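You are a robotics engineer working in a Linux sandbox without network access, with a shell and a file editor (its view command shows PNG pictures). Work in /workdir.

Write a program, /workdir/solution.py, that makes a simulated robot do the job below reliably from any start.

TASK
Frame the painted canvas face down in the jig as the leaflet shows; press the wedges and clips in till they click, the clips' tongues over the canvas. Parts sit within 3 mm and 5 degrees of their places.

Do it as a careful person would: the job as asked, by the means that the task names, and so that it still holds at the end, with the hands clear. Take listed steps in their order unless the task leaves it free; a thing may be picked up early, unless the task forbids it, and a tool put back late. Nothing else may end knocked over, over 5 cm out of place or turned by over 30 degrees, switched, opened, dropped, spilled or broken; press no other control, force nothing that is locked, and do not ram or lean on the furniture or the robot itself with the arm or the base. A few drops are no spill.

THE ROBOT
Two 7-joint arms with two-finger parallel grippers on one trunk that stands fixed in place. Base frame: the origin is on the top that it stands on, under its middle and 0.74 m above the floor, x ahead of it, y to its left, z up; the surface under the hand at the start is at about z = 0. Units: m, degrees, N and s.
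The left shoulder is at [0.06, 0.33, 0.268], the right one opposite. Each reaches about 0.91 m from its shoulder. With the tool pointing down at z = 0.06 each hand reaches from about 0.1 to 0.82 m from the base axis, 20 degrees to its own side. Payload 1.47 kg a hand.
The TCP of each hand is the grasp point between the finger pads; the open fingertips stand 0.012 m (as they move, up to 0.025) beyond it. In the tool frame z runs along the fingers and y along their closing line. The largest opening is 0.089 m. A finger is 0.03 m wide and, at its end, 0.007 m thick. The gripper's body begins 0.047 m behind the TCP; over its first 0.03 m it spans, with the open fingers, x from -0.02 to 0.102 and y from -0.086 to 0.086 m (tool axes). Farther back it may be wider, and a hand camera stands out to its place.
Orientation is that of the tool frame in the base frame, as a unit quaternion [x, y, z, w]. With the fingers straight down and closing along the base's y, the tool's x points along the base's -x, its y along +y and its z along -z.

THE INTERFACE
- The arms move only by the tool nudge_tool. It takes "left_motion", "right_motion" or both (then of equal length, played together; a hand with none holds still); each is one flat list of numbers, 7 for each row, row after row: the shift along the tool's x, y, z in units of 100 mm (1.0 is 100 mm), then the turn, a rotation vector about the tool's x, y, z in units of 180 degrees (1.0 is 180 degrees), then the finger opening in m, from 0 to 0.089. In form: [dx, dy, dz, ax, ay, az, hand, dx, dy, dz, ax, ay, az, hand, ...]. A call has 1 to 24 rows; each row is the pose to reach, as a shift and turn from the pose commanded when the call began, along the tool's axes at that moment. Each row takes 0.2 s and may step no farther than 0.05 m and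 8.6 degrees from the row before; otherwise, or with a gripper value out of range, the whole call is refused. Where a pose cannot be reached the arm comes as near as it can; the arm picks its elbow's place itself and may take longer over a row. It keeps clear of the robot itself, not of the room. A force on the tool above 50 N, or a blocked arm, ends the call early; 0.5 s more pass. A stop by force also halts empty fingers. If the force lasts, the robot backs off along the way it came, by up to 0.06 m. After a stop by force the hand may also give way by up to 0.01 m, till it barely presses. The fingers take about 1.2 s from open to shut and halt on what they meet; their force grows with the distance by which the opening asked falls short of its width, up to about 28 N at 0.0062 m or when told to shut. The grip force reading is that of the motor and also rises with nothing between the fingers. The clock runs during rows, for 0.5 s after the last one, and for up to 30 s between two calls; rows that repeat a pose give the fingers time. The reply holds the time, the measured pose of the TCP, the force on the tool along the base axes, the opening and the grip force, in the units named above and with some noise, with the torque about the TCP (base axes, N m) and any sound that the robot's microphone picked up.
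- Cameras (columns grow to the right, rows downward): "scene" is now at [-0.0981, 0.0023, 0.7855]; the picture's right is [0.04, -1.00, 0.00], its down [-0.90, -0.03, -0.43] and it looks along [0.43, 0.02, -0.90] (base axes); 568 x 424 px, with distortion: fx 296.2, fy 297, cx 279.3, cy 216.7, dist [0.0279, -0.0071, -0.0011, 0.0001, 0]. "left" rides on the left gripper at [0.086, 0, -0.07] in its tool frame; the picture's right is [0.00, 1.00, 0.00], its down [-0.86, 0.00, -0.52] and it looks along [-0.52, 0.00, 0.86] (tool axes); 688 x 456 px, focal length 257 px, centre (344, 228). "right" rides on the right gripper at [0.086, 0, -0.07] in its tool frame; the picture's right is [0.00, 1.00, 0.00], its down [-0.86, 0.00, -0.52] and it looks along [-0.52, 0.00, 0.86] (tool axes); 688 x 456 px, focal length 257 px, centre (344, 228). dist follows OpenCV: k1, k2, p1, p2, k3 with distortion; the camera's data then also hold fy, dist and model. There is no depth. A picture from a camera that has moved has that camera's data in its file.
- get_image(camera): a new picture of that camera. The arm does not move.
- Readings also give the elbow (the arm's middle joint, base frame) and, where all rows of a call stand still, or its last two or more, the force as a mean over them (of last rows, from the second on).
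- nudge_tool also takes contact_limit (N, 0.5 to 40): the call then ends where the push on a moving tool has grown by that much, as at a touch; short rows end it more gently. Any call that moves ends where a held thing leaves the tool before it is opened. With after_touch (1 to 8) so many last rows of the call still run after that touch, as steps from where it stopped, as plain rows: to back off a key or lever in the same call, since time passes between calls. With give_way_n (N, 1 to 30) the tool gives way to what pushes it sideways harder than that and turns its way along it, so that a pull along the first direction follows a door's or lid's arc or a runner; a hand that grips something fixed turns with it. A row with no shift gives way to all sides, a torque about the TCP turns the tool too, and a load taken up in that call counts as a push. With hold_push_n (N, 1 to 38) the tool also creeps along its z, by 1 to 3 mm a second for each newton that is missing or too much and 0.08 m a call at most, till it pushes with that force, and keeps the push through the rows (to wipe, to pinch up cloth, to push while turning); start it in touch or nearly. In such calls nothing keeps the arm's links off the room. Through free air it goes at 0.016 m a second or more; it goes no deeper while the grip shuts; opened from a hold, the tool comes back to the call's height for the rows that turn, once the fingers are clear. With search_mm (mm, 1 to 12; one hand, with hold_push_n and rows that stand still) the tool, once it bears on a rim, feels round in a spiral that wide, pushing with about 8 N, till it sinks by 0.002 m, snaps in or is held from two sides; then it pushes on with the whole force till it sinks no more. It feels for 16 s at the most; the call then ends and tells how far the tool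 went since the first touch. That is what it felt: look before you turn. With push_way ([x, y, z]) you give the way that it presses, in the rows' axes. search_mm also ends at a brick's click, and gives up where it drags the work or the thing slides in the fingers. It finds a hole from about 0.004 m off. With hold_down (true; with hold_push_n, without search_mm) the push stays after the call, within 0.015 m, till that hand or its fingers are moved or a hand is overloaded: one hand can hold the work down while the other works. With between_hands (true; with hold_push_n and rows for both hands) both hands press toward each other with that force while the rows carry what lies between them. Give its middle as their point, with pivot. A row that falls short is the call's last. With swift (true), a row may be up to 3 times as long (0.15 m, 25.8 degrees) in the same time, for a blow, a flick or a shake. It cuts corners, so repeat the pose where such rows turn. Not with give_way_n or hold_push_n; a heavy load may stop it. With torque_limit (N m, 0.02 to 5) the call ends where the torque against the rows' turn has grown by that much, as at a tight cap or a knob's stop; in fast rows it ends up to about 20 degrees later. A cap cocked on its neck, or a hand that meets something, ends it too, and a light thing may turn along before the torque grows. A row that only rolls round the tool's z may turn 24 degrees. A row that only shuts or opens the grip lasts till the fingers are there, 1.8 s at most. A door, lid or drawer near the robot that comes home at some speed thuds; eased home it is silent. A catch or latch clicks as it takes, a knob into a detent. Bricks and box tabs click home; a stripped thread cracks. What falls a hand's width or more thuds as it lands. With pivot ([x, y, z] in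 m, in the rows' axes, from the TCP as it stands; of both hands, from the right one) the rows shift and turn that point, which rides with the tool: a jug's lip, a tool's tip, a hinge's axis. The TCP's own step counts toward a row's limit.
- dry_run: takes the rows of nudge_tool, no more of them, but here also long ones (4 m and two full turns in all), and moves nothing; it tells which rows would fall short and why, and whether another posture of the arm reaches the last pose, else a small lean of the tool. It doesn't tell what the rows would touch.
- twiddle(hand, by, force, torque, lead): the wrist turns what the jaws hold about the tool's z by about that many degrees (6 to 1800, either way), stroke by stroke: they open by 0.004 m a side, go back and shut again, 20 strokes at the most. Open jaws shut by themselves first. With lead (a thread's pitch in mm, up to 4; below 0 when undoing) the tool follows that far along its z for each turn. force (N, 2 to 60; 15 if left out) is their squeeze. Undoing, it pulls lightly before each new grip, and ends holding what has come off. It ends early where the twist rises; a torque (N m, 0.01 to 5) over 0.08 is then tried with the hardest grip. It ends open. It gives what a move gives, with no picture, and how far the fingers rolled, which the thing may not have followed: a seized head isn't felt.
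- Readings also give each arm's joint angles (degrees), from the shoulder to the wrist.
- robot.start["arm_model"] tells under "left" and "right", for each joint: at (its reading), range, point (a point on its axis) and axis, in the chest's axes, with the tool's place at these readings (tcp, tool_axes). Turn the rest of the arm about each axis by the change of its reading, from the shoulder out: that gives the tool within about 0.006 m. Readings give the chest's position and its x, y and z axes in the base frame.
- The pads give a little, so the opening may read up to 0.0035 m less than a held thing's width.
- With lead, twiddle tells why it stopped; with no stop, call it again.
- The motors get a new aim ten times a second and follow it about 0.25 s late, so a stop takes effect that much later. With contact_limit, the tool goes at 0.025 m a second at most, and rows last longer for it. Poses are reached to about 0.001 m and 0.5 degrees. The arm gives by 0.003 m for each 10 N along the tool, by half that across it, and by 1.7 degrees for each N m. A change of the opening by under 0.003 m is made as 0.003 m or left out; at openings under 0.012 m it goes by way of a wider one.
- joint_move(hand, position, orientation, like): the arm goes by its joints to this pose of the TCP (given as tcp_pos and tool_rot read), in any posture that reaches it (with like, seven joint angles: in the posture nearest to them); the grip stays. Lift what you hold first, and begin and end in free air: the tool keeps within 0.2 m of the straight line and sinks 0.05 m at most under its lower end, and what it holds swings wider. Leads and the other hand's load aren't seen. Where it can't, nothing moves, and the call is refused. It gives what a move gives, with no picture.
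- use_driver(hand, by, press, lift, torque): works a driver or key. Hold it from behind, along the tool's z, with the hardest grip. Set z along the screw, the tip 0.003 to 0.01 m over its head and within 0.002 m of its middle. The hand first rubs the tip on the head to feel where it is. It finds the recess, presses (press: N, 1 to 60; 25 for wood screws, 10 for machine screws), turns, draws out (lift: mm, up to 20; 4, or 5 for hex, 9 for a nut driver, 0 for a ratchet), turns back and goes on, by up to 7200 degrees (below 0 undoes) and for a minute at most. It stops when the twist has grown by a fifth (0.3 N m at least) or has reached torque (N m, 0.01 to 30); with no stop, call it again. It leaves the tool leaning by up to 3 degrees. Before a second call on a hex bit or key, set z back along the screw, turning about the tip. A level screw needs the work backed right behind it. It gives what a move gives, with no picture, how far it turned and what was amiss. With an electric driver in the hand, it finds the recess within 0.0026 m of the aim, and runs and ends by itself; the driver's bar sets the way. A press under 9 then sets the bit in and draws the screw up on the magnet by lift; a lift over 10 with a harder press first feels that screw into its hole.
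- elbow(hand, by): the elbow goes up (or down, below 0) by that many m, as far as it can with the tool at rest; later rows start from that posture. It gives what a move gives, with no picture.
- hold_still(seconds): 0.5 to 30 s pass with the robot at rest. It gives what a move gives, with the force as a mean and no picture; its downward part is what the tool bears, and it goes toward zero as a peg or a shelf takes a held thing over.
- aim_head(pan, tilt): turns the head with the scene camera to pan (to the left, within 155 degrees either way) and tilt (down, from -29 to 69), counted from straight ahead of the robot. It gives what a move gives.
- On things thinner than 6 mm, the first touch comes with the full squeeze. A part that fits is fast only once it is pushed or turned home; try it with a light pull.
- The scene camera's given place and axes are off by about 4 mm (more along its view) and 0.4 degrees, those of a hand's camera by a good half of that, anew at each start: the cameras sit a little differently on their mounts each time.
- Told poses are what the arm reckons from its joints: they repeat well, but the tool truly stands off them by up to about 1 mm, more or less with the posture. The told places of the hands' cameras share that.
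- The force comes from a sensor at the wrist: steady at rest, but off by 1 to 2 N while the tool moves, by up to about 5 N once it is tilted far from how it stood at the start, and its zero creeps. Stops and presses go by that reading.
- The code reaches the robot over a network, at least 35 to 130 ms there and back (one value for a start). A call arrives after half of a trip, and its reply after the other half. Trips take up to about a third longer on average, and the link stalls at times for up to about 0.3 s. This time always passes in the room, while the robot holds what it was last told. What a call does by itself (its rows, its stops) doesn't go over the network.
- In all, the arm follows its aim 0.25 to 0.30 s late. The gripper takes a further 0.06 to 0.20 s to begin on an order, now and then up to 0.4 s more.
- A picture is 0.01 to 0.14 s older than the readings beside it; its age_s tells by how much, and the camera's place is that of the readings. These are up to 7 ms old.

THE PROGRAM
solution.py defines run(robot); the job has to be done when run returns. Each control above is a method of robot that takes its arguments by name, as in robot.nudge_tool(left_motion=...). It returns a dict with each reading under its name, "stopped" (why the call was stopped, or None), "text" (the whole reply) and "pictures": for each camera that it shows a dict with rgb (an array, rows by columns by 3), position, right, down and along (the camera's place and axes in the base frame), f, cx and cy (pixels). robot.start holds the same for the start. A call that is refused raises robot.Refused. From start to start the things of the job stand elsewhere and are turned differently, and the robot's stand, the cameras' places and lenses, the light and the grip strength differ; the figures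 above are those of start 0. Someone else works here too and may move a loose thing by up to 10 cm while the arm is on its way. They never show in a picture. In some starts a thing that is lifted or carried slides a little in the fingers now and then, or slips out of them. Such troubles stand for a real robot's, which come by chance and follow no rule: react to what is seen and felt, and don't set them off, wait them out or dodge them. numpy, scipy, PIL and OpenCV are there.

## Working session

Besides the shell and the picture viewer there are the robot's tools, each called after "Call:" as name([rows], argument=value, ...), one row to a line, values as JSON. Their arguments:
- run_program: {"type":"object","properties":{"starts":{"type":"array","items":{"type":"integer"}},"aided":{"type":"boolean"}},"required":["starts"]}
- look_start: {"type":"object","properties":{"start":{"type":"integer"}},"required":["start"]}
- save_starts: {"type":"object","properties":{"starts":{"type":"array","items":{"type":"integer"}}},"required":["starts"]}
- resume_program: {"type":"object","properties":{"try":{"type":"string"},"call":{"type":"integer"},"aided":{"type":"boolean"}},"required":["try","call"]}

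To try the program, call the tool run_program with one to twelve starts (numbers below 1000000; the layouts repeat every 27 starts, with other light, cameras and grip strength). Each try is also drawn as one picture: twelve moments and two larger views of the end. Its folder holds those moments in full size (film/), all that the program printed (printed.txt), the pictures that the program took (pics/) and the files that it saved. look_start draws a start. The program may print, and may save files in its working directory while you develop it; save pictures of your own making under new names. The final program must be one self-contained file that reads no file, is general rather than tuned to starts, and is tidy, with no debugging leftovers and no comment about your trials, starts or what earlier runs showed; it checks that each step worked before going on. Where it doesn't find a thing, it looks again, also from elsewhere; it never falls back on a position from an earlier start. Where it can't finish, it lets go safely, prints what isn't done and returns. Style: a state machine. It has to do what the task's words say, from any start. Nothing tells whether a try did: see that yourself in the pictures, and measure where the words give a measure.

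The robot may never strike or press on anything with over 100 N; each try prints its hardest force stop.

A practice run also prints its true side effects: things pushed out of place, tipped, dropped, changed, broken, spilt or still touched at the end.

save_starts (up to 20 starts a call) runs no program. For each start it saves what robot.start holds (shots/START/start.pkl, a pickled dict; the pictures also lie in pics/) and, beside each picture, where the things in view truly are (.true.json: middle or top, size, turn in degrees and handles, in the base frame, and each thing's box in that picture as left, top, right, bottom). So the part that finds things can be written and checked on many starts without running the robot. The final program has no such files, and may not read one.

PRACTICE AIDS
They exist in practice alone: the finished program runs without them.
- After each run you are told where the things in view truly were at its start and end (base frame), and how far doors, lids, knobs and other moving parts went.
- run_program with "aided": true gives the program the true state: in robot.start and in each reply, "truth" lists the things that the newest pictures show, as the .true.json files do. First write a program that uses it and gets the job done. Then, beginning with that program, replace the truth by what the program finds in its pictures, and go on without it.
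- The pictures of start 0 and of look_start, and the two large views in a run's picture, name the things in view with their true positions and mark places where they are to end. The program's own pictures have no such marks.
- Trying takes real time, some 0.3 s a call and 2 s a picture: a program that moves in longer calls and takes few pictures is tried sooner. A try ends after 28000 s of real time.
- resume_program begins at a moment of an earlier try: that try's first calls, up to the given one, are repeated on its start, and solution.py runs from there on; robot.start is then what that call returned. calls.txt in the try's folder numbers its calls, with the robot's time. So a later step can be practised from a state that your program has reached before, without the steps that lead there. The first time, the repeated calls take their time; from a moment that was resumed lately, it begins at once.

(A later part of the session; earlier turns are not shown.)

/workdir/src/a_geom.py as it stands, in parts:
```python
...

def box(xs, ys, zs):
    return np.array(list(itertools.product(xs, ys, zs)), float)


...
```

```bash
cd /workdir; cat src/d_arm.py src/e_scene.py
```

```text
# ------------------------------------------------------------------ the arms

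SWIVELS = np.radians([0, 30, -30, 60, -60, 90, -90])
LINK_RADII = np.array([85, 65, 65, 75, 62, 60, 58, 56, 54, 54, 48, 48, 48], float)
HAND_BALLS, HAND_RADII = np.array([(32.0, 0, -100), (0, 0, -20)]), np.array([90.0, 60.0])
DOWNWARD = turn(Y, 180)


class Arm:
    """One arm: its kinematics, its latest readings and the calls that move it."""

    def __init__(self, robot, name):
        self.robot, self.name = robot, name
        start = robot.start
        model, chest = start['arm_model'][name], np.array(start['chest position'])
        self.zero, self.limits = np.radians(model['at']), np.radians(model['range'])
        self.pivots, self.axes = 1000 * (model['point'] + chest), unit(np.array(model['axis']))
        self.crosses = np.cross(np.eye(3), self.axes[:, None])
        self.zero_pose = make_pose(Rotation.from_matrix(np.transpose(model['tool_axes'])).as_matrix(),
                                   1000 * (model['tcp'] + chest))
        self.base, self.sense = self.pivots[0] * (1, 1, 0), np.sign(self.axes[0, 2])
        self.side = np.sign(self.base[1])
        self.height_error = 0.0
        self.note(start)
        self.asked = min(self.width, WIDEST)
        self.mount = inverse(self.pose) @ camera_pose(start['pictures'][name])
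        self.correction, self.slack = np.eye(4), 10

    def note(self, reply):
        self.reply = reply
        self.pose = make_pose(Rotation.from_quat(reply[self.name + '_tool_rot']).as_matrix(),
                              1000 * np.array(reply[self.name + '_tcp_pos']) - self.height_error * Z)
        self.joints = np.radians(reply[self.name + '_joint angles'])
        self.width = 1000 * reply[self.name + '_grip_width']
        self.force = np.array(reply[self.name + '_ft_force'])
        return reply

    def forward(self, joints):
        """The tool poses, joint pivots and joint axes for rows of joint angles in radians."""
        poses = np.tile(np.eye(4), (len(joints), 1, 1))
        rotation, offset = poses[:, :3, :3], poses[:, :3, 3]
        pivots, axes = [], []
        for angle, pivot, axis, cross in zip((joints - self.zero).T, self.pivots, self.axes, self.crosses):
            pivots.append(rotation @ pivot + offset)
            axes.append(rotation @ axis)
            angle = angle[:, None, None]
            rotation[:] = rotation @ (np.eye(3) + np.sin(angle) * cross + (1 - np.cos(angle)) * (cross @ cross))
            offset[:] = pivots[-1] - rotation @ pivot
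        return poses @ self.zero_pose, np.stack(pivots, axis=1), np.stack(axes, axis=1)

    def solve(self, goals, seeds):
        """Joint angles near the seeds, with the third joint kept, and whether each reaches its goal."""
        joints, moving = np.array(seeds, float), [0, 1, 3, 4, 5, 6]
        for _ in range(25):
            poses, pivots, axes = self.forward(joints)
            twists = np.cross(poses[:, :3, :3], goals[..., :3, :3], axis=-2).sum(axis=2) / 2
            error = np.c_[goals[..., :3, 3] - poses[:, :3, 3], 300 * twists]
            if np.abs(error).max() < 0.05:
                break
            rows = np.concatenate([np.cross(axes, poses[:, None, :3, 3] - pivots), 300 * axes], 2)[:, moving]
            step = np.linalg.solve(rows @ rows.transpose(0, 2, 1) + 30 * np.eye(6), rows @ error[..., None])[..., 0]
            joints[:, moving] += step / np.maximum(1, np.abs(step).max(axis=1, keepdims=True) / 0.5)
        facing = (poses[:, :3, :3] * goals[..., :3, :3]).sum(axis=(1, 2)) > 2
        return joints, facing & (np.abs(error).max(axis=1) < 0.5)

    def comfortable(self, joints):
        """Whether postures keep off the joint limits, the stretched elbow and the straight wrist."""
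        margin = np.minimum(joints - self.limits[:, 0], self.limits[:, 1] - joints).min(axis=-1)
        return (margin > math.radians(5)) & (joints[..., 3] > 0.6) & (np.abs(joints[..., 5]) > 0.25)

    def postures(self, goal):
        """The comfortable postures that put the tool at the goal, the upright elbow first."""
        wrist = apply(goal, (0, 0, -250)) - self.base
        upright = align(goal[:3, 2], -Z) @ goal
        bearing, heading = math.atan2(wrist[1], wrist[0]), math.atan2(-upright[0, 1], upright[1, 1])
        seeds = [(self.sense * bearing - 0.8 * swivel, 0, swivel, 2.2, 0, 0.9,
                  self.sense * (bearing - heading) + np.pi) for swivel in SWIVELS]
        joints, reached = self.solve(goal, seeds)
        joints = (joints + np.pi) % (2 * np.pi) - np.pi
        return joints[reached & self.comfortable(joints)]

    def balls(self, joints):
        """The tool poses, and the centres of balls that cover the links and then the hand."""
        poses, pivots, axes = self.forward(joints)
        shoulder, elbow, wrist = pivots[:, 1], pivots[:, 3], pivots[:, 4]
        back = axes[:, 4] * np.sign(((elbow - wrist) * axes[:, 4]).sum(axis=1, keepdims=True))
        centres = ([shoulder + share * (elbow - shoulder) for share in (0, 0.35, 0.7, 1)]
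                   + [wrist + length * back for length in (320, 240, 160, 80)]
                   + [wrist + side * axes[:, 5] for side in (-35, 35)])
        in_tool = np.r_[[(0, 0, -270), (0, 0, -225), (0, 0, -180)], HAND_BALLS]
        return poses, np.concatenate([np.stack(centres, axis=1), apply_many(poses, in_tool)], axis=1)

    def glide(self, *goals, step=20.0, rest=1, **options):
        """Move the tool in straight lines through the goals, in one call."""
        start, marks = inverse(self.pose), [np.zeros(6)]
        for goal in goals:
            first, last = marks[-1], untwist(start @ goal)
            count = max(np.linalg.norm((last - first)[:3]) / step, np.linalg.norm((last - first)[3:]) / 0.13, 1)
            count = min(math.ceil(count), (24 - rest) // len(goals))
            marks += [first + (last - first) * (k + 1) / count for k in range(count)]
        rows = [np.r_[mark[:3] / 100, mark[3:] / np.pi, self.asked / 1000] for mark in marks[1:] + marks[-1:] * rest]
        return self._call(self.robot.nudge_tool, **{self.name + '_motion': np.ravel(rows).tolist()}, **options)

    def swing(self, joints, pose):
        """Go by the joints to a posture, which puts the tool at this pose."""
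        return self._call(self.robot.joint_move, hand=self.name,
                          position=((pose[:3, 3] + self.height_error * Z) / 1000).tolist(),
                          orientation=Rotation.from_matrix(pose[:3, :3]).as_quat().tolist(),
                          like=np.degrees(joints).tolist())

    def grip(self, opening):
        self.asked = float(np.clip(opening, 0, WIDEST))
        return self.glide(self.pose, rest=0)

    def look(self):
        view = View(self, self.robot.get_image(camera=self.name)['pictures'][self.name])
        self.pose = view.tool
        return view

    def _call(self, control, **arguments):
        try:
            return self.note(control(**arguments))
        except self.robot.Refused as refusal:
            raise Trouble(f'the {self.name} arm refused a move: {refusal}') from refusal


# ------------------------------------------------------------------ what stands on the bench

COUNTS = {'leaflet': 1, 'jig': 1, 'canvas': 1, 'block': 1, 'moulding': 4, 'clip': 4, 'wedge': 4}
COLOURS = {'leaflet': 'white', 'jig': 'dark', 'canvas': 'white', 'block': 'wood', 'moulding': 'wood',
           'clip': 'white', 'wedge': 'dark', 'pad': 'dark'}
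SMALL = ('clip', 'wedge')
# The directions, in a part's own frame, that can point up when it lies still.
RESTS = {'clip': [Y, -Y, -Z, X, unit(np.array([-15.5, 0, 27]))], 'wedge': [Z, Y, X]}
GOOD_MATCH = 0.45
MAP_STEP = 5.0


def rectangle(x0, x1, y0, y1):
    return [(x0, y0), (x1, y0), (x1, y1), (x0, y1)]


def square(half):
    return rectangle(-half, half, -half, half)


# Large things as seen from above: a height, the headings to try, and patches that have
# (1) or lack (-1) the thing's colour, painted in this order.
PLANS = {
    'leaflet': (0, range(-40, 41, 3), [(rectangle(-30, 20, -240, 240), -1), (rectangle(0, 20, -211, 211), 1)]),
    'jig': (PLATE_TOP, range(0, 90, 3), [(square(150), -1), (square(124), 1)]),
    'canvas': (21, range(0, 90, 5), [(square(100), -1), (square(76), 1), (square(51), -1), (square(42), 0)]),
    'moulding': (BACK_TOP, range(0, 180, 4), [(rectangle(-118, 118, -33, 33), -1), (rectangle(-95, 95, -17, 17), 1)]),
}


@dataclass(eq=False)
class Thing:
    kind: str
    pose: np.ndarray
    score: float = 0.0
    seen_from: float = np.inf       # the distance of the look that gave its pose
    seat: object = None             # the place in the frame where it has been put
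    failures: int = 0

    @property
    def shape(self):
        return SHAPES[self.kind]

    @property
    def middle(self):
        return apply(self.pose, self.shape.middle)

    def distance(self, points):
        return self.shape.coarse.moved(self.pose).distance(points).min()


def resting(kind, up, height=0.0):
    """The pose of a part that lies at this height with that direction up, its middle over the origin."""
    shape, pose = SHAPES[kind], align(up, Z)
    middle = apply(pose, shape.middle)
    return shift(-middle[0], -middle[1], height - apply(pose, shape.corners)[:, 2].min()) @ pose


def skin_in_view(kind, pose, view, screens):
    """The pixels of a thing's surface that a picture shows, which of them face up, and their share."""
    shape = SHAPES[kind]
    every = max(1, len(shape.skin) // 500)
    points, normals = apply(pose, shape.skin[::every]), shape.skin_normals[::every] @ pose[:3, :3].T
    facing = (unit(view.eye - points) * normals).sum(axis=1) > 0.2
    facing[facing] = ~shape.solids.moved(pose).hide(points[facing], view.eye)
    points, normals = points[facing], normals[facing]
    shown = view.shows(points, screens)
    return view.project(points[shown])[0], normals[shown, 2] > 0.45, shown.sum() / max(len(shown), 1)


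def mat_around(kind, pose, view, screens):
    """How much of the bench just around a thing's foot looks like the mat."""
    corners = apply(pose, SHAPES[kind].corners)
    outline = cv2.convexHull(corners[corners[:, 2] < 45, :2].astype(np.float32))[:, 0].astype(float)
    sides = np.roll(outline, -1, axis=0) - outline
    outward = unit(sides)[:, ::-1] * (1, -1) * (24 if kind == 'canvas' else 9)
    points = np.concatenate([start + out + np.arange(0, 1, 8 / max(np.linalg.norm(side), 8))[:, None] * side
                             for start, out, side in zip(outline, outward, sides)])
    points = np.c_[points, np.full(len(points), 0.5)]
    points = points[view.shows(points, [SHAPES[kind].coarse.moved(pose), *screens])]
    return (view.at(view.colours['mat'], view.project(points)[0]).sum() + 1) / (len(points) + 1)


def match_score(kind, pose, view, screens):
    """How well edges and colours bear a thing out, from 0 to 1, and how much of it is in view."""
    pixels, on_top, share = skin_in_view(kind, pose, view, screens)
    if not on_top.any():
        return 0.0, 0.0
    solid = 1 - view.at(view.colours['mat'], pixels).mean()
    coloured = min(1.0, view.at(view.colours[COLOURS[kind]], pixels[on_top]).mean() / 0.6)
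    return edge_support(SHAPES[kind], pose, view, screens) * solid * coloured, share


def template_poses(kind, view, unknown, count):
    """The likeliest poses of a large thing, from a map of the picture as if seen from above."""
    height, headings, patches = PLANS[kind]
    cells = np.arange(-560, 561, MAP_STEP)
    origin = view.ground(view.centre, height)
    points = origin + np.stack([*np.meshgrid(cells, cells), np.zeros((len(cells),) * 2)], axis=-1)
    pixels, depth = view.project(points)
    evidence = (2 * view.colours[COLOURS[kind]] - 1) * unknown - (view.free & ~unknown) * 0.5
    chart = sample_image(evidence.astype(np.float32), pixels) * (depth > 20)
    half = int(max(np.linalg.norm(patch, axis=1).max() for patch, _ in patches) / MAP_STEP) + 1
    answers = []
    for heading in headings:
        stencil = np.zeros((2 * half + 1,) * 2, np.float32)
        for patch, value in patches:
            corners = np.array(patch) @ turn(Z, heading)[:2, :2].T / MAP_STEP + half
            cv2.fillPoly(stencil, [np.rint(16 * corners).astype(np.int32)], value, shift=4)
        stencil /= np.where(stencil > 0, (stencil > 0).sum(), 2 * (stencil < 0).sum())
        answers.append(cv2.filter2D(chart, -1, stencil, borderType=cv2.BORDER_CONSTANT))
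    answers, poses = np.array(answers), []
    for _ in range(count):
        index, row, column = np.unravel_index(answers.argmax(), answers.shape)
        if answers[index, row, column] < 0.55:
            break
        poses.append(shift(*points[row, column, :2], PAD_TOP * (kind == 'canvas')) @ turn(Z, headings[index]))
        similar = np.abs((np.array(headings) - headings[index] + 45) % 90 - 45) < 25
        answers[similar, max(row - 6, 0):row + 7, max(column - 6, 0):column + 7] = -1
    return poses


def outline_poses(kind, view, evidence, pixel, height, count=4):
    """The likeliest poses of a small part near a pixel, by how its outline covers the evidence."""
    shape, spot = SHAPES[kind], view.ground(pixel, height + 8)
    half = int(1.3 * view.focal * shape.radius / view.project(spot)[1]) + 4
    scale = min(1.0, 24 / half)
    cells = np.arange(-round(1.6 * half * scale), round(1.6 * half * scale) + 1) / scale
    patch = sample_image(evidence, pixel + np.stack(np.meshgrid(cells, cells), axis=-1))
    size, trials = round(half * scale), []
    for rest, up in enumerate(RESTS[kind]):
        lying = resting(kind, up, height)
        for heading in range(0, 360 if kind == 'clip' else 180, 12):
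            pose = shift(*spot[:2]) @ turn(Z, heading) @ lying
            stencil = np.zeros((2 * size + 1,) * 2, np.uint8)
            for corners in shape.corner_sets:
                outline = (view.project(apply(pose, corners))[0] - pixel) * scale + size
                cv2.fillConvexPoly(stencil, cv2.convexHull(np.rint(16 * outline).astype(np.int32)), 1, shift=4)
            weights = 2.0 * stencil - cv2.dilate(stencil, np.ones((5, 5), np.uint8))
            answer = cv2.matchTemplate(patch, weights.astype(np.float32), cv2.TM_CCORR) / np.abs(weights).sum()
            _, value, _, corner = cv2.minMaxLoc(answer)
            moved = view.ground(pixel + cells[np.array(corner) + size], height + 8) - spot
            trials.append((value, rest, heading, shift(*moved) @ pose))
    chosen = []
    for value, rest, heading, pose in sorted(trials, key=lambda trial: -trial[0]):
        if len(chosen) < count and value > 0.3 and all(
                rest != other[0] or abs((heading - other[1] + 180) % 360 - 180) > 25 for other in chosen):
            chosen.append((rest, heading, pose))
    return [pose for _, _, pose in chosen]


class Scene:
    """The things found so far, kept up to date with every picture."""

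    def __init__(self, arms):
        self.arms, self.things = arms, []
        self.posts = [prism(circle(66, *arm.base[:2]), 0, 340) for arm in arms]
        self.posts += [box((arm.base[0] - 115, arm.base[0]), arm.base[1] + (-30, 30) * np.ones(2), (0, 70))
                       for arm in arms]
        self.posts.append(prism(circle(52), 0, 800, circle(60, -50)))
        self.fixed = Solids.around(self.posts)
        self.cells = box(np.arange(-60, 760, 20), np.arange(-900, 901, 20), (0,))
        self.on_mat = np.zeros(len(self.cells), bool)

    def of_kind(self, kind):
        return [thing for thing in self.things if thing.kind == kind]

    def one(self, kind):
        return max(self.of_kind(kind), key=lambda thing: thing.score, default=None)

    def missing(self):
        return [kind for kind, count in COUNTS.items() if len(self.of_kind(kind)) < count]

    def seated(self, seat):
        return next((thing for thing in self.things if thing.seat == seat), None)

    def seat_pose(self, seat):
        """Where a part belongs. Seats are (kind, number), and ('block', hole) holds a clip for a while."""
        kind, number = seat
        if kind == 'block':
            return self.one('block').pose @ shift(BLOCK_HOLES[number], 0, BLOCK_TOP)
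        if kind == 'moulding':
            return self.one('jig').pose @ QUARTERS[number] @ shift(0, -FRAME_HALF - 0.1, PLATE_TOP)
        sides = [self.seated(('moulding', k)).pose for k in range(4)]
        if kind == 'clip':
            return sides[number] @ shift(0, HOLE_INSET, BACK_TOP) @ turn(Z, 90)
        if kind == 'wedge':
            inset = POCKET_ALONG / 2 ** 0.5
            return mean_pose([sides[number] @ shift(FRAME_HALF - inset, inset, POCKET_FLOOR) @ turn(Z, 45),
                              sides[(number + 1) % 4] @ shift(inset - FRAME_HALF, inset, POCKET_FLOOR) @ turn(Z, -45)])
        return mean_pose([side @ shift(0, FRAME_HALF, LIP_TOP) @ quarter.T for side, quarter in zip(sides, QUARTERS)])

    def open_seats(self, kind):
        """The (pose, seat, cost) of every way to put a part of this kind into an empty seat."""
        seats = [(kind, number) for number in range(COUNTS[kind]) if not self.seated((kind, number))]
        return [(pose, seat, 0.0) for seat in seats for pose in likenesses(kind, self.seat_pose(seat))]

    def stations(self, thing, pose, moves_left):
        """The (pose, seat, cost) of places where a part can be put down to be gripped anew."""
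        kind, shape, places = thing.kind, thing.shape, []
        if kind == 'clip' and self.one('block') and pose[2, 2] < 0.95:
            for hole in range(len(BLOCK_HOLES)):
                seat = self.seat_pose(('block', hole))
                if all(other is thing or other.kind == 'block' or other.distance(seat[None, :3, 3] + 6 * Z) > 32
                       for other in self.things):
                    places += [(seat @ turn(Z, heading), ('block', hole), 0.0) for heading in range(0, 360, 30)]
        ups = [up for up in RESTS.get(kind, [Z])[:4] if kind != 'clip' or moves_left > 1]
        ups = [up for up in ups if moves_left > 1 or up[2] > 0.95]
        for rank, spot in enumerate(self.free_spots(thing, shape.radius + 30) if ups else []):
            places += [(shift(*spot) @ turn(Z, heading) @ resting(kind, up), None, 2 + 0.3 * rank)
                       for up in ups for heading in range(0, 360, 45)]
        return places

    def free_spots(self, thing, radius):
        """A few spots of bare mat, well apart and within easy reach, the handiest for both arms first."""
        bare = self.on_mat & (self.solids([thing]).distance(self.cells + 2 * Z) > 0)
        grid = bare.reshape(len(np.unique(self.cells[:, 0])), -1).astype(np.uint8)
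        room = 20 * cv2.distanceTransform(np.pad(grid, 1), cv2.DIST_L2, 5)[1:-1, 1:-1].ravel() - 10
        strains = [np.maximum(np.abs(np.linalg.norm(self.cells - arm.base, axis=1) - 450) - 160, 0) for arm in self.arms]
        costs = np.sum(strains, axis=0) + np.linalg.norm(self.cells - self.one('jig').middle, axis=1) / 5
        costs[(room < radius) | (self.solids([thing]).distance(self.cells + 2 * Z) < 0.7 * radius)] = np.inf
        spots = []
        while len(spots) < 5 and np.isfinite(costs.min()):
            spots.append(self.cells[costs.argmin()])
            costs[np.linalg.norm(self.cells - spots[-1], axis=1) < 120] = np.inf
        return spots

    @staticmethod
    def carries(thing, tool):
        """Whether the hand works on top of this thing, so that it may come very close to it."""
        return thing.kind == 'block' and thing.distance(apply(tool, [(0, 0, 25)])) < 18 and tool[2, 3] > BLOCK_TOP + 12

    def solids(self, without=()):
        return Solids.joined([self.fixed] + [thing.shape.coarse.moved(thing.pose)
                                             for thing in self.things if thing not in without])

    def screens(self, *without):
        """What may hide a thing from the camera: everything else."""
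        return [self.solids(without)]

    def observe(self, view):
        """Update the loose things that a picture shows, drop those that have gone and add new ones."""
        doubted = [thing for thing in self.things if thing.seat is None and not self._confirm(thing, view)]
        self.things = [thing for thing in self.things if thing not in doubted]
        known = len(self.things)
        for kind in PLANS:
            if any(COLOURS[wanted] == 'wood' if kind == 'moulding' else wanted == kind for wanted in self.missing()):
                self._find_large(kind, view)
        self._find_small(view)
        shown = view.shows(self.cells, self.screens()) & (np.linalg.norm(self.cells - view.eye, axis=1) < 650)
        self.on_mat[shown] = view.at(view.colours['mat'], view.project(self.cells[shown])[0]) > 0.5
        for thing in doubted:
            pixels = skin_in_view(thing.kind, thing.pose, view, self.screens())[0]
            again = [new for new in self.things[known:] if new.kind == thing.kind
                     and np.linalg.norm(new.middle - thing.middle) < thing.shape.radius]
            if again:
                thing.pose, thing.score, thing.seen_from = again[0].pose, again[0].score, again[0].seen_from
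                self.things[self.things.index(again[0])] = thing
            elif (len(pixels) and view.at(view.colours['mat'], pixels).mean() < 0.35
                  and np.linalg.norm(thing.middle - view.eye) > 1.2 * thing.seen_from):
                self.things.append(thing)

    def _confirm(self, thing, view):
        screens, distance = self.screens(thing), np.linalg.norm(thing.middle - view.eye)
        if distance > 600 or skin_in_view(thing.kind, thing.pose, view, screens)[2] < 0.4:
            return True
        wide = int(np.clip(1200 / distance, 3, 9))
        pose = fit_pose(thing.shape, thing.pose, [view], reaches=(wide, wide, 3, 2, 2), screens=screens)
        score, share = match_score(thing.kind, pose, view, screens)
        if score < GOOD_MATCH:
            return False
        distance /= share
        if distance < 1.2 * thing.seen_from or apart(pose, thing.pose)[0] > distance / 80:
            thing.pose, thing.score, thing.seen_from = pose, score, distance
        return True

    def _unknown(self, view, grow):
        """The pixels that no known thing accounts for."""
        unknown = view.free & ~view.silhouette(self.posts, np.eye(4))
        for thing in self.things:
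            unknown &= ~view.silhouette(thing.shape.corner_sets, thing.pose, grow)
        return unknown

    def _best(self, trials, view, reaches):
        """Fit each (kind, pose) and keep the best as a new thing, if the picture bears it out."""
        screens, found = self.screens(), []
        for kind, pose in trials:
            pose = fit_pose(SHAPES[kind], pose, [view], reaches=reaches, screens=screens)
            score, share = match_score(kind, pose, view, screens)
            if (score > GOOD_MATCH and share > (0.3 if kind == 'leaflet' else 0.55)
                    and mat_around(kind, pose, view, screens) > 0.45):
                found.append(Thing(kind, pose, score))
                found[-1].seen_from = np.linalg.norm(found[-1].middle - view.eye) / share
        best = max(found, key=lambda thing: thing.score, default=None)
        if best:
            self.things.append(best)
        return best

    def _find_large(self, kind, view):
        unknown = self._unknown(view, 1)
        for pose in template_poses(kind, view, unknown, 2 * COUNTS[kind] + 3):
            pixels = skin_in_view(kind, pose, view, ())[0]
            if len(pixels) and view.at(unknown, pixels).mean() > 0.6:
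                trials = [(kind, pose)]
                if kind == 'moulding':
                    trials = [('block', pose)] + [(kind, pose @ half @ shift(along, -17))
                                                  for half in QUARTERS[::2] for along in (-8, 8)]
                found = self._best(trials, view, (12, 10, 8, 5, 3, 2) if kind == 'leaflet' else (6, 5, 4, 3, 2))
                if found and kind == 'canvas' and not self.of_kind('pad'):
                    self.things.append(Thing('pad', shift(z=-PAD_TOP) @ found.pose, seat='bench'))
                if found:
                    unknown = self._unknown(view, 1)

    def _find_small(self, view):
        unknown = self._unknown(view, 2)
        foreign = 1 - view.colours['mat']
        evidence = ((2 * foreign - 1) * unknown).astype(np.float32)
        blobs = cv2.morphologyEx((evidence > 0).astype(np.uint8), cv2.MORPH_OPEN, np.ones((3, 3), np.uint8))
        _, labels, stats, centres = cv2.connectedComponentsWithStats(blobs)
        for label in range(1, len(centres)):
            spot = view.ground(centres[label], 8)
            area = stats[label, cv2.CC_STAT_AREA] * (view.project(spot)[1] / view.focal) ** 2
            if not 70 < area < 2500 or np.linalg.norm(spot - view.eye) > 600:
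                continue
            kind = 'clip' if view.colours['white'][labels == label].mean() > 0.12 else 'wedge'
            poses = outline_poses(kind, view, evidence, centres[label], 0.0)
            self._best([(kind, pose) for pose in poses], view, (3, 3, 2, 2))
```

```bash
cd /workdir; cat src/f_plan.py src/t_survey.py; cat dev/build.py dev/S.py dev/tr.py dev/p1.py
```

```text
# ------------------------------------------------------------------ planning

HOVER = 48.0            # how far above a grip or a seat the hand stops to look
ELBOW_ROOM = 9.0        # how much wider than a part the fingers open around it
TRAVEL_MARGIN = 9.0
LEANS = (0, 15, -15, 25, -25, 35, -35)
ROLL_LEANS = (20, 13, 27, 34, 45, 56, 63, 70)


@dataclass(eq=False)
class Pinch:
    """Two opposite faces of a part that the pads can close on, and the patches that they must cover."""
    axis: np.ndarray
    centre: np.ndarray
    width: float
    patches: list
    cost: float = 0.0


def patch(xs, ys, zs):
    return box(*[np.linspace(values[0], values[-1], 12 if len(values) > 1 else 1) for values in (xs, ys, zs)])


PINCHES = {
    'moulding': [Pinch(Y, np.array([x, 15, 12]), BACK_WIDTH, [patch((x - 13, x + 13), (15,), (9, 17))], abs(x) / 15)
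                 for x in (0, -22, 22)],
    'canvas': [Pinch(q[:3, 0], apply(q, (59.25, 0, 12)), CANVAS_HALF - CANVAS_OPENING,
                     [apply(q, patch((59.25,), (-13, 13), (11, 17)))]) for q in QUARTERS],
    'wedge': [Pinch(Y, 7.5 * Z, 11.6, [patch((x,), (0,), (0, 15)) for x in (-10.8, 10.8)]),
              Pinch(X, 7.5 * Z, 21.7, [patch((0,), (-5.8, 5.8), (0, 15))], 1.0)],
    'clip': [Pinch(Y, 6 * Z, 16.0, [patch((-8, 8), (0,), (0, 12))]),
             Pinch(X, np.array([10, 0, 7]), 36.0, [patch((10,), (-8, 8), zs) for zs in ((0, 12), (7.5, 10.4))], 0.5)],
}
# In a part's own frame: the height of whatever surrounds it in its seat, and how low fingers may go.
SEAT_RIM = {'moulding': LIP_TOP, 'canvas': BACK_TOP - LIP_TOP, 'wedge': BACK_TOP - POCKET_FLOOR, 'clip': 0.0}
SEAT_FLOORS = {'moulding': (8.4,), 'canvas': (11.0,), 'wedge': (8.0, 5.5), 'clip': (1.2, -3.0)}


@dataclass(eq=False)
class Grip:
    """The tool's pose in a part's frame while it holds the part."""
    pose: np.ndarray
    width: float
    short: float        # how far above its seat the part is when the fingertips reach the seat's rim
    cost: float


@dataclass(eq=False)
class Move:
    """One pick and place: where the part goes, and the arm's postures above both ends."""
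    thing: Thing
    arm: Arm
    grip: Grip
    target: np.ndarray
    seat: tuple
    pick: np.ndarray
    place: np.ndarray
    cost: float


def pad_place(pinch, rotation, floors):
    """Where the TCP goes so that the pads cover most of a pinch but keep above each (up, height)."""
    across, along, tip = rotation[:, 0], rotation[:, 2], tip_reach(pinch.width)
    offsets = box(np.arange(-16, 16.1, 0.5), np.arange(-8, 14, 0.25))
    tips = pinch.centre + offsets @ np.array([across, along])
    cover = np.ones(len(tips))
    for points in pinch.patches:
        local = (points - pinch.centre) @ np.c_[across, along]
        inside = (np.abs(local[:, 0] - offsets[:, :1]) < FINGER_HALF - 1) & (local[:, 1] < offsets[:, 1:] - 0.5)
        cover = np.minimum(cover, inside.mean(axis=1))
    for up, height in floors:
        cover[tips @ up - FINGER_HALF * abs(across @ up) < height] = 0
    best = np.argmax(cover - 0.002 * np.abs(offsets[:, 0]) + 0.002 * np.minimum(offsets[:, 1], 8))
    return tips[best] - tip * along, cover[best]


def grips_between(kind, up_now, up_next, seated):
    """The ways to hold a part that has one direction up when it is taken and another when it is put."""
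    corners, grips = SHAPES[kind].corners, []
    for pinch in PINCHES[kind]:
        if max(abs(pinch.axis @ up_now), abs(pinch.axis @ up_next)) > 0.4:
            continue
        start, end = (unit(up - (up @ pinch.axis) * pinch.axis) for up in (up_now, up_next))
        roll = math.degrees(math.atan2(np.cross(start, end) @ pinch.axis, start @ end))
        if abs(roll) > 100:
            continue
        leans = [roll / 2 + lean for lean in LEANS] if abs(roll) < 50 else np.sign(roll) * np.array(ROLL_LEANS)
        for (rank, lean), floor in itertools.product(enumerate(leans), SEAT_FLOORS[kind] if seated else [None]):
            along = -apply(turn(pinch.axis, lean), start)
            rotation = np.c_[np.cross(pinch.axis, along), pinch.axis, along]
            floors = [(up, (corners @ up).min() + 1.2) for up in (start, end) if kind != 'clip' or up[2] < 0.95]
            floors += [(Z, SEAT_FLOORS[kind][0])] * (kind == 'moulding' or kind == 'clip' and start[2] > 0.95)
            position, cover = pad_place(pinch, rotation, floors + [(Z, floor)] * seated)
            lowest = position[2] + tip_reach(pinch.width) * along[2] - FINGER_HALF * abs(rotation[2, 0])
            short = max(0.0, SEAT_RIM[kind] + 0.5 - lowest) * seated
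            if cover > 0.3:
                cost = pinch.cost + 0.7 * ((rank + 1) // 2) + 6 * max(0, 0.45 - cover) + 0.3 * short
                grips += [Grip(make_pose(rotation, position) @ half, pinch.width, short, cost) for half in QUARTERS[::2]]
    return grips


class Planner:
    """Finds grips, postures and paths that keep the arms and their loads clear of everything."""

    def __init__(self, scene):
        self.scene, self.grips, self.sites, self.banned = scene, {}, {}, []

    def link_room(self, arm, balls, solids):
        """How far the links keep from the bench, the things, the other arm and their own shoulder."""
        radii = np.r_[LINK_RADII, HAND_RADII]
        other = next(each for each in self.scene.arms if each is not arm)
        links = balls[:, 3:len(LINK_RADII)]
        room = (np.minimum(solids.distance(links), links[..., 2]) - LINK_RADII[3:]).min(axis=1)
        between = np.linalg.norm(balls[:, 1:, None] - other.balls(other.joints[None])[1][0], axis=3)
        own = np.linalg.norm(balls[:, 8:, None] - balls[:, None, :2], axis=3)
        return np.min([room, (between - radii[1:, None] - radii).min(axis=(1, 2)) - 10,
                       (own - radii[8:, None] - radii[:2]).min(axis=(1, 2))], axis=0)

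    def site(self, arm, tool, width, without=(), hover=HOVER):
        """The cost and posture for coming straight down to a tool pose, or None where the arm can't."""
        key = (arm.name, tool.round(2).tobytes(), width, tuple(without), hover)
        if key not in self.sites:
            self.sites[key] = self._site(arm, tool, width, without, hover)
        return self.sites[key]

    def _site(self, arm, tool, width, without, hover):
        if np.linalg.norm(tool[:2, 3] - arm.base[:2]) > 900 or any(
                name == arm.name and max(apart(tool, pose)) < 8 for name, pose in self.banned):
            return None
        points = apply(tool, np.concatenate([hand_points(width + gap, 3.5) for gap in {0, ELBOW_ROOM * (width > 0)}]))
        points = points + np.array([0, 10, hover])[:, None, None] * Z
        near = [thing for thing in self.scene.things if thing not in without
                and np.linalg.norm(thing.middle - tool[:3, 3]) < thing.shape.radius + 230]
        firm = [thing for thing in near if thing.seat or thing.kind == 'jig' or self.scene.carries(thing, tool)]
        if points[..., 2].min() < 0.5 or any(thing.distance(points) < 0.2 for thing in firm):
            return None
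        room = min([self.scene.fixed.distance(points).min() - 6]
                   + [thing.distance(points) - 4 * (thing.kind == 'leaflet') for thing in near if thing not in firm])
        low = arm.postures(tool) if room > 1.5 else []
        if not len(low):
            return None
        high, reached = arm.solve(shift(z=hover) @ tool, low)
        solids = self.scene.solids(without)
        links = np.minimum(*(self.link_room(arm, arm.balls(joints)[1], solids) for joints in (low, high)))
        costs = (np.abs(low[:, 2]) + 0.15 * np.maximum(12 - links, 0) + 0.35 * max(7 - room, 0)
                 + 3 * np.maximum(np.abs(low[:, 3] - 2.0) - 0.85, 0) + 3 * np.maximum(np.abs(low[:, 6]) - 2.7, 0))
        costs[~(reached & arm.comfortable(high) & (links > 0))] = np.inf
        return (costs.min(), high[costs.argmin()]) if np.isfinite(costs.min()) else None

    def forget(self):
        self.sites = {}

    def moves(self, thing, pose, targets):
        """Every workable move of a part from a pose to one of the (target, seat, cost), the likeliest first."""
        trials = []
        for target, seat, cost in targets:
            key = (thing.kind, tuple(pose[2, :3].round(2)), tuple(target[2, :3].round(2)), seat is not None)
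            if key not in self.grips:
                self.grips[key] = grips_between(thing.kind, pose[2, :3], target[2, :3], seat is not None)
            for grip, arm in itertools.product(self.grips[key], self.scene.arms):
                reach = [np.linalg.norm(apply(p @ grip.pose, (0, 0, -250))[:2] - arm.base[:2]) for p in (pose, target)]
                strain = sum(max(abs(r - 450) - 170, 0) for r in reach) / 50
                if max(reach) < 800:
                    trials.append((cost + grip.cost, strain, arm, grip, target, seat))
        for cost, _, arm, grip, target, seat in sorted(trials, key=lambda trial: trial[0] + trial[1]):
            pick = self.site(arm, pose @ grip.pose, grip.width, [thing])
            place = pick and self.site(arm, shift(z=grip.short) @ target @ grip.pose, grip.width, [thing])
            if place:
                travel = np.abs(pick[1] - place[1]).max() / 8
                yield Move(thing, arm, grip, target, seat, pick[1], place[1], cost + pick[0] + place[0] + travel)

    def chain(self, thing, pose, seats, length):
        """The first of so many moves that bring a part from a pose into one of the seats, and their cost."""
        if length == 1:
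            moves = itertools.islice(self.moves(thing, pose, seats), 12)
            return min(moves, key=lambda move: move.cost, default=None)
        if not any(self.site(arm, pose @ grip.pose, grip.width, [thing]) for arm in self.scene.arms
                   for grip in self.any_grips(thing.kind, pose)):
            return None
        found, tried = [], []
        for move in self.moves(thing, pose, self.scene.stations(thing, pose, length - 1)):
            if any(move.target is target for target in tried):
                continue
            tried.append(move.target)
            rest = self.chain(thing, move.target, seats, length - 1)
            if rest:
                move.cost += rest.cost + 1
                found.append(move)
            if len(found) >= (4 if length == 2 else 1) or len(tried) >= (30 if length == 2 else 8):
                break
        return min(found, key=lambda move: move.cost, default=None)

    def any_grips(self, kind, pose):
        key = (kind, tuple(pose[2, :3].round(2)))
        if key not in self.grips:
            self.grips[key] = grips_between(kind, pose[2, :3], pose[2, :3], False)
        return self.grips[key]

    def viewpoint(self, arm, spot, distances, avoid=()):
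        """A posture from which the arm's camera sees a spot, from another side than the eyes to avoid."""
        solids, trials = self.scene.solids(), []
        for (rank, distance), slant, heading in itertools.product(enumerate(distances), (20, 0, 35), range(0, 360, 30)):
            camera = (shift(*spot) @ turn(Z, heading) @ turn(X, 180 - slant) @ shift(z=-distance) @ turn(X, -11))
            tool = camera @ inverse(arm.mount)
            nearest = min([np.linalg.norm(camera[:3, 3] - eye) for eye in avoid], default=distance)
            wrist = np.linalg.norm(apply(tool, (0, 0, -250))[:2] - arm.base[:2])
            if wrist < 800 and not solids.hide((spot + 12 * Z)[None], camera[:3, 3])[0]:
                trials.append((rank + abs(slant - 20) / 25 + apart(tool, arm.pose)[1] / 150
                               + max(abs(wrist - 450) - 170, 0) / 60 + 4 * max(1 - 2 * nearest / distance, 0), tool))
        for _, tool in sorted(trials, key=lambda trial: trial[0])[:70]:
            site = self._site(arm, tool, arm.asked, (), 0.0)
            if site and site[0] < 2.2 and self.room(arm, site[1][None], self.outline(arm), solids)[0] > TRAVEL_MARGIN:
                return site[1], tool
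        return None

    @staticmethod
    def outline(arm, load=None):
        """Points over the hand and over the (shape, pose in the tool frame) that it carries."""
        points = [hand_points(max(arm.width, 0), 8)]
        if load:
            points += [apply(load[1], each[::len(each) // 150 + 1]) for each in (load[0].points, load[0].skin)]
        return np.concatenate(points)

    def room(self, arm, joints, outline, solids):
        poses, balls = arm.balls(joints)
        points = apply_many(poses, outline)
        return np.minimum(np.minimum(solids.distance(points), points[..., 2]).min(axis=1),
                          self.link_room(arm, balls, solids) + TRAVEL_MARGIN)

    def path(self, arm, goal, outline, without=(), low=False):
        """Postures that lead to the goal, each reached from the last by turning all joints evenly."""
        solids, start = self.scene.solids(without), arm.joints
        end_rooms = self.room(arm, np.array([start, goal]), outline, solids)
        shares = np.linspace(0, 1, 5)[:, None]
        seeds = start + shares * (goal - start)
        poses = arm.forward(seeds)[0]
        poses[:, 2, 3] = poses[0, 2, 3] + shares[:, 0] * (poses[-1, 2, 3] - poses[0, 2, 3])
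        detours = [shift(x, 0, z) for x in (0, -70, -150, 70) for z in (0, 30, 90, 200, 330)]
        vias, reached = arm.solve(np.concatenate([d @ poses for d in detours]), np.tile(seeds, (len(detours), 1)))
        vias = vias[reached & arm.comfortable(vias)]
        nodes = np.r_[[start, goal], vias]
        places = arm.forward(nodes)[0][:, :3, 3]
        level = max(places[0, 2], places[1, 2])
        sound = {0: True, 1: True}

        def length(a, b):
            return (np.abs(nodes[a] - nodes[b]).max() + np.linalg.norm(places[a] - places[b]) / 400 + 0.5
                    + max(places[b, 2] - level, 0) / (25 if low else 300))

        def is_free(a, b):
            if b not in sound:
                sound[b] = self.room(arm, nodes[[b]], outline, solids)[0] > TRAVEL_MARGIN
            if not sound[b]:
                return False
            count = int(np.abs(nodes[a] - nodes[b]).max() / 0.1 + np.linalg.norm(places[a] - places[b]) / 25) + 3
            shares = np.linspace(0, 1, count)
            joints = nodes[a] + shares[:, None] * (nodes[b] - nodes[a])
            way = arm.forward(joints)[0][:, :3, 3]
            stray = way - places[a] - shares[:, None] * (places[b] - places[a])
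            if (np.linalg.norm(stray, axis=1).max() > 140 or way[:, 2].min() < way[[0, -1], 2].min() - 30
                    or low and stray[:, 2].max() > 25):
                return False
            margin = np.full(count, TRAVEL_MARGIN)
            for end, index in ((a, 0), (b, -1)):
                if end < 2:
                    margin = np.minimum(margin, end_rooms[end] - 1 + np.linalg.norm(way - way[index], axis=1) / 8)
            return (self.room(arm, joints, outline, solids) > margin).all()

        queue, came_from, checks = [(0.0, 0.0, 0, 0)], {}, 0
        while queue and checks < 1500:
            _, cost, node, before = heapq.heappop(queue)
            checks += node not in came_from
            if node in came_from or node and not is_free(before, node):
                continue
            came_from[node] = before
            if node == 1:
                route = [1]
                while came_from[route[-1]]:
                    route.append(came_from[route[-1]])
                return nodes[route[::-1]]
            for other in set(range(1, len(nodes))) - set(came_from):
                total = cost + length(node, other)
                heapq.heappush(queue, (total + (length(other, 1) if other > 1 else 0), total, other, node))
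        raise Trouble(f'no clear path for the {arm.name} arm')


import pickle, time
def run(robot):
    arms = {n: Arm(robot, n) for n in ('left', 'right')}
    log = []
    def snap(a, tag):
        r = robot.get_image(camera=a.name)
        log.append(dict(tag=tag, hand=a.name, pic=r['pictures'][a.name], width=a.width, truth=r.get('truth'), reply={k: v for k, v in a.reply.items() if k not in ('pictures', 'truth')}))
        v = View(a, r['pictures'][a.name], a.width)
        print(tag, a.name, 'settle', np.round(untwist(inverse(a.pose) @ v.tool) * [1, 1, 1, 57.3, 57.3, 57.3], 2))
    def go(a, pose):
        q = a.postures(pose)
        if not len(q):
            print('unreachable', a.name, pose[:3, 3]); return False
        q = q[0]
        n = int(np.ceil(np.linalg.norm(pose[:3, 3] - a.pose[:3, 3]) / 600))
        try:
            t0 = a.reply['t']; q0 = a.joints
            r = a.swing(q, pose)
            print(a.name, 'dt', round(r['t'] - t0, 1), 'dq', np.degrees(np.abs(q - q0).max()).round(), 'q', np.degrees(q).round(), 'err', np.degrees(a.joints - q).round(1), np.round(a.pose[:3, 3] - pose[:3, 3], 1), r['stopped'])
        except Trouble as e:
            print('REFUSED', e); return False
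        return True
    def park(a):
        return go(a, shift(200, a.side * 660, 330) @ turn(Z, 180 + a.side * 65) @ DOWNWARD)
    def eye(a, x, y, z, yaw):
        cam = shift(x, y, z) @ turn(Z, yaw) @ make_pose(np.c_[Y, X, -Z], (0, 0, 0))
        return cam @ inverse(a.mount)
    L, R = arms['left'], arms['right']
    for a in (L, R):
        a.grip(0)
    park(L)
    for a in (R, L):
        s = a.side
        for tag, (x, y, z, yaw) in enumerate(((330, s * 60, 420, -s * 90), (330, s * 330, 420, s * 90), (330, s * 560, 420, -s * 90))):
            if go(a, eye(a, x, y, z, yaw)): snap(a, tag)
        park(a)
    pickle.dump(dict(log=log, start={k: v for k, v in robot.start.items()}), open('log.pkl', 'wb'))
import sys,glob,os
def source(tail=None):
    s=''.join(open(f).read() for f in sorted(glob.glob('/workdir/src/[a-h]_*.py')))
    if tail:
        for t in tail.split(','): s+='\n\n'+open('/workdir/src/%s.py'%t).read()
    return s.rstrip()+'\n'
if __name__=='__main__':
    open('/workdir/solution.py','w').write(source(sys.argv[1] if len(sys.argv)>1 else None))
import build,linecache,pickle,time,sys
_s=build.source(); open('/tmp/_sol.py','w').write(_s)
exec(compile(_s,'/tmp/_sol.py','exec'))
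from vw import bgr,sheet,crop
np.set_printoptions(precision=2,suppress=True,linewidth=170)
from S import *
import json,os,glob
class Rb:
    class Refused(Exception): pass
def truth_pose(t):
    n=t['name'];c=np.array(t['centre'])*1000;y=t['yaw']
    B=shift(c[0],c[1],t['foot_top_z'][0]*1000)@turn(Z,y)
    if n=='frame molding': return 'moulding',B@shift(0,-18.5,0)
    if n=='corner wedge': return 'wedge',B@turn(Z,45)
    if n=='painted canvas': return 'canvas',B
    if n=='felt pad': return 'pad',B
    if n=='clip block': return 'block',B@turn(Z,90)
    if n=='framing leaflet': return 'leaflet',B@turn(Z,90)@shift(-95,0,0)
    if n=='canvas clip': return 'clip',B
    return n,B
def start_views(k):
    rb=Rb(); rb.start=pickle.load(open('/workdir/shots/%d/start.pkl'%k,'rb'))
    out=[]
    for n in ('left','right'):
        a=Arm(rb,n); out.append(View(a,rb.start['pictures'][n]))
    T={}
    for f in glob.glob('/workdir/shots/%d/pics/*.true.json'%k):
        for t in json.load(open(f))['things']: T[(t['name'],tuple(t['centre']))]=t
    return out,list(T.values())
def draw(view,things,scale=1.0,screens=()):
    im=cv2.resize(bgr(dict(rgb=view.rgb)),None,fx=scale,fy=scale,interpolation=cv2.INTER_CUBIC)
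    for t in things:
        e=match_edges(view,t.shape,t.pose,2,screens)
        if not len(e.points): continue
        uv=(view.project(e.points)[0]+.5)*scale
        for u,v in uv.astype(int): im[min(v,im.shape[0]-1),min(u,im.shape[1]-1)]=(255,255,0)
        cv2.putText(im,'%s %.2f'%(t.kind[:2],t.score),tuple(uv.min(0).astype(int)),0,0.4,(0,255,255))
    return im
def compare(scene,T):
    out=[];used=set()
    for t in T:
        k,P=truth_pose(t)
        if k not in SHAPES or k=='pad': continue
        c=np.array(t['centre'])*1000 if k!='leaflet' else apply(P,SHAPES[k].middle)
        cand=sorted(scene.of_kind(k),key=lambda x:np.linalg.norm((x.middle-c)[:2]))
        if not cand or np.linalg.norm((cand[0].middle-c)[:2])>20: out.append('MISS %s%s'%(k[:4],c[:2].round()));continue
        x=cand[0];used.add(x);d=np.linalg.norm((x.middle-c)[:2])
        ang=apart(nearest_likeness(k,x.pose,P),P)[1] if k!='clip' else 0
        out.append('%s %.0f/%.0f/%.2f'%(k[:2],d,ang,x.score)+(' up%s'%x.pose[2,:3].round() if k=='clip' and abs(x.pose[2,1])<.9 or k=='wedge' and x.pose[2,2]<.9 else ''))
    for x in scene.things:
        if x not in used and x.kind!='pad': out.append(('' if x.kind=='jig' else 'EXTRA ')+'%s%s %.2f'%(x.kind[:4],x.middle[:2].round(),x.score))
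    return ', '.join(out)
def log_views(path):
    D=pickle.load(open(path,'rb'));rb=Rb();rb.start=D['start']
    arms={n:Arm(rb,n) for n in ('left','right')};vs=[];T={}
    for l in D['log']:
        a=arms[l['hand']];a.note(l['reply']);vs.append(View(a,l['pic']))
        for t in l.get('truth') or []: T[(t['name'],tuple(t['centre']))]=t
    return list(arms.values()),vs,list(T.values()),D
from tr import *
def layout(k):
    vs,T=start_views(k);arms=[v.arm for v in vs];sc=Scene(arms);rng=np.random.default_rng(k)
    for t in T:
        kk,P=truth_pose(t)
        if kk=='clip': P=shift(P[0,3],P[1,3])@turn(Z,rng.uniform(0,360))@resting('clip',Y*rng.choice([-1,1]))
        if kk in SHAPES: sc.things.append(Thing(kk,P,1,seat='bench' if kk=='pad' else None))
    b=sc.one('block').pose[:3,3];sc.things.append(Thing('jig',shift(b[0]-45,b[1]-420),1))
    sc.on_mat=(sc.cells[:,0]<700)&(sc.cells[:,1]<b[1]+230)&(sc.cells[:,1]>b[1]-1050)
    for a in arms:
        a.joints=a.postures(shift(300, a.side * 620, 330) @ turn(Z, 180 + a.side * 50) @ DOWNWARD)[0];a.pose=a.forward(a.joints[None])[0][0]
    return sc
if __name__=='__main__':
  for k in map(int,sys.argv[1:]):
    sc=layout(k);pl=Planner(sc);print('==',k,sc.one('jig').middle,sc.missing());t0=time.time()
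    park={a:a.joints for a in sc.arms}
    for kind in ('moulding','wedge','canvas','clip'):
        for _ in range(20):
            loose=[t for t in sc.of_kind(kind) if not t.seat or t.seat[0]=='block']
            if not loose or (kind!='moulding' and len([t for t in sc.of_kind('moulding') if t.seat])<4): break
            t=time.time();pl.forget();m=None
            for n in (1,2,3,4):
                ms=[]
                for th in loose:
                    ms+=filter(None,[pl.chain(th,th.pose,sc.open_seats(kind),n)])
                    if ms: break
                if ms: m=ms[0];break
            if not m: print('STUCK',kind,[t.middle for t in loose],round(time.time()-t,1));break
            t1=time.time();a=m.arm;a.width=m.grip.width
            try:
                p1=pl.path(a,m.pick,pl.outline(a));a.joints=m.pick
                p2=pl.path(a,m.place,pl.outline(a,(m.thing.shape,inverse(m.grip.pose))),[m.thing],True)
            except Trouble as e: print(e);p1=p2=[]
            a.joints=park[a]
            lean=[round(math.degrees(math.acos(-(p@m.grip.pose)[2,2]))) for p in (m.thing.pose,m.target)]
            print(kind[:4],m.thing.middle.round(),'n',n,a.name[0],m.seat or m.target[:2,3].round(),'w',m.grip.width,'lean',lean,'short %.1f cost %.1f'%(m.grip.short,m.cost),'q3',np.degrees([m.pick[2],m.place[2]]).round(),'hops',len(p1),len(p2),'t %.1f %.1f'%(t1-t,time.time()-t1))
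            m.thing.pose,m.thing.seat=m.target,m.seat
    print('total',round(time.time()-t0))
```

View /workdir/start0/pics/000_scene.png

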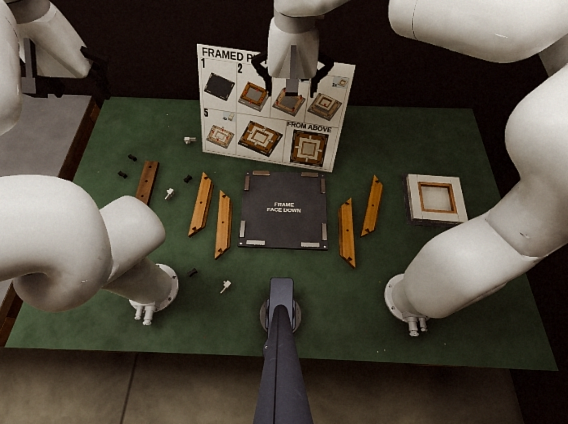

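```bash
cd /workdir; python3 - <<'E'
import re
p='src/a_geom.py';s=open(p).read()
s=s.replace("""def box(xs, ys, zs):
    return np.array(list(itertools.product(xs, ys, zs)), float)""","""def box(*ranges):
    \"\"\"Every combination of the given coordinates.\"\"\"
    return np.stack(np.meshgrid(*ranges, indexing='ij'), axis=-1).reshape(-1, len(ranges)).astype(float)""")
open(p,'w').write(s)
E
cd dev; timeout 550 python3 p1.py 1 22
```

```text
== 1 [ 305.   -100.      9.55] []
moul [212.  88.   8.] n 1 l ('moulding', 0) w 30.0 lean [0, 0] short 0.0 cost 0.3 q3 [0. 0.] hops 2 1 t 0.4 0.2
moul [409. 188.   8.] n 1 l ('moulding', 2) w 30.0 lean [0, 0] short 0.0 cost 0.1 q3 [0. 0.] hops 1 1 t 0.3 0.1
moul [ 276. -286.    8.] n 1 l ('moulding', 1) w 30.0 lean [0, 0] short 0.0 cost 0.1 q3 [0. 0.] hops 2 1 t 0.4 0.2
moul [ 346. -353.    8.] n 1 r ('moulding', 3) w 30.0 lean [0, 0] short 0.0 cost 0.7 q3 [0. 0.] hops 1 1 t 2.0 0.4
wedg [192. 263.   8.] n 1 r ('wedge', 1) w 11.6 lean [0, 0] short 2.2 cost 2.0 q3 [0. 0.] hops 2 1 t 0.6 0.4
wedg [378. 133.   7.] n 1 r ('wedge', 2) w 11.6 lean [0, 0] short 2.2 cost 1.0 q3 [0. 0.] hops 2 1 t 0.2 0.2
wedg [385.  60.   7.] n 1 l ('wedge', 3) w 11.6 lean [0, 0] short 2.2 cost 0.9 q3 [0. 0.] hops 2 1 t 0.2 0.1
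wedg [514. 249.   8.] n 1 l ('wedge', 0) w 11.6 lean [0, 0] short 2.2 cost 1.0 q3 [0. 0.] hops 1 1 t 0.2 0.2
canv [ 240. -494.   12.] n 1 r ('canvas', 0) w 33.5 lean [0, 0] short 0.0 cost 0.3 q3 [0. 0.] hops 1 1 t 0.3 0.1Traceback (most recent call last):
  File "/workdir/dev/p1.py", line 25, in <module>
    ms+=filter(None,[pl.chain(th,th.pose,sc.open_seats(kind),n)])
                     ~~~~~~~~^^^^^^^^^^^^^^^^^^^^^^^^^^^^^^^^^^
  File "/tmp/_sol.py", line 1156, in chain
    return min(moves, key=lambda move: move.cost, default=None)
  File "/tmp/_sol.py", line 1139, in moves
    self.grips[key] = grips_between(thing.kind, pose[2, :3], target[2, :3], seat is not None)
                      ~~~~~~~~~~~~~^^^^^^^^^^^^^^^^^^^^^^^^^^^^^^^^^^^^^^^^^^^^^^^^^^^^^^^^^^
  File "/tmp/_sol.py", line 1072, in grips_between
    floors += [(Z, SEAT_FLOORS[kind][0])] * (kind == 'moulding' or kind == 'clip' and start[2] > 0.95)
              ~~~~~~~~~~~~~~~~~~~~~~~~~~~~^~~~~~~~~~~~~~~~~~~~~~~~~~~~~~~~~~~~~~~~~~~~~~~~~~~~~~~~~~~~
TypeError: can't multiply sequence by non-int of type 'numpy.bool'
```

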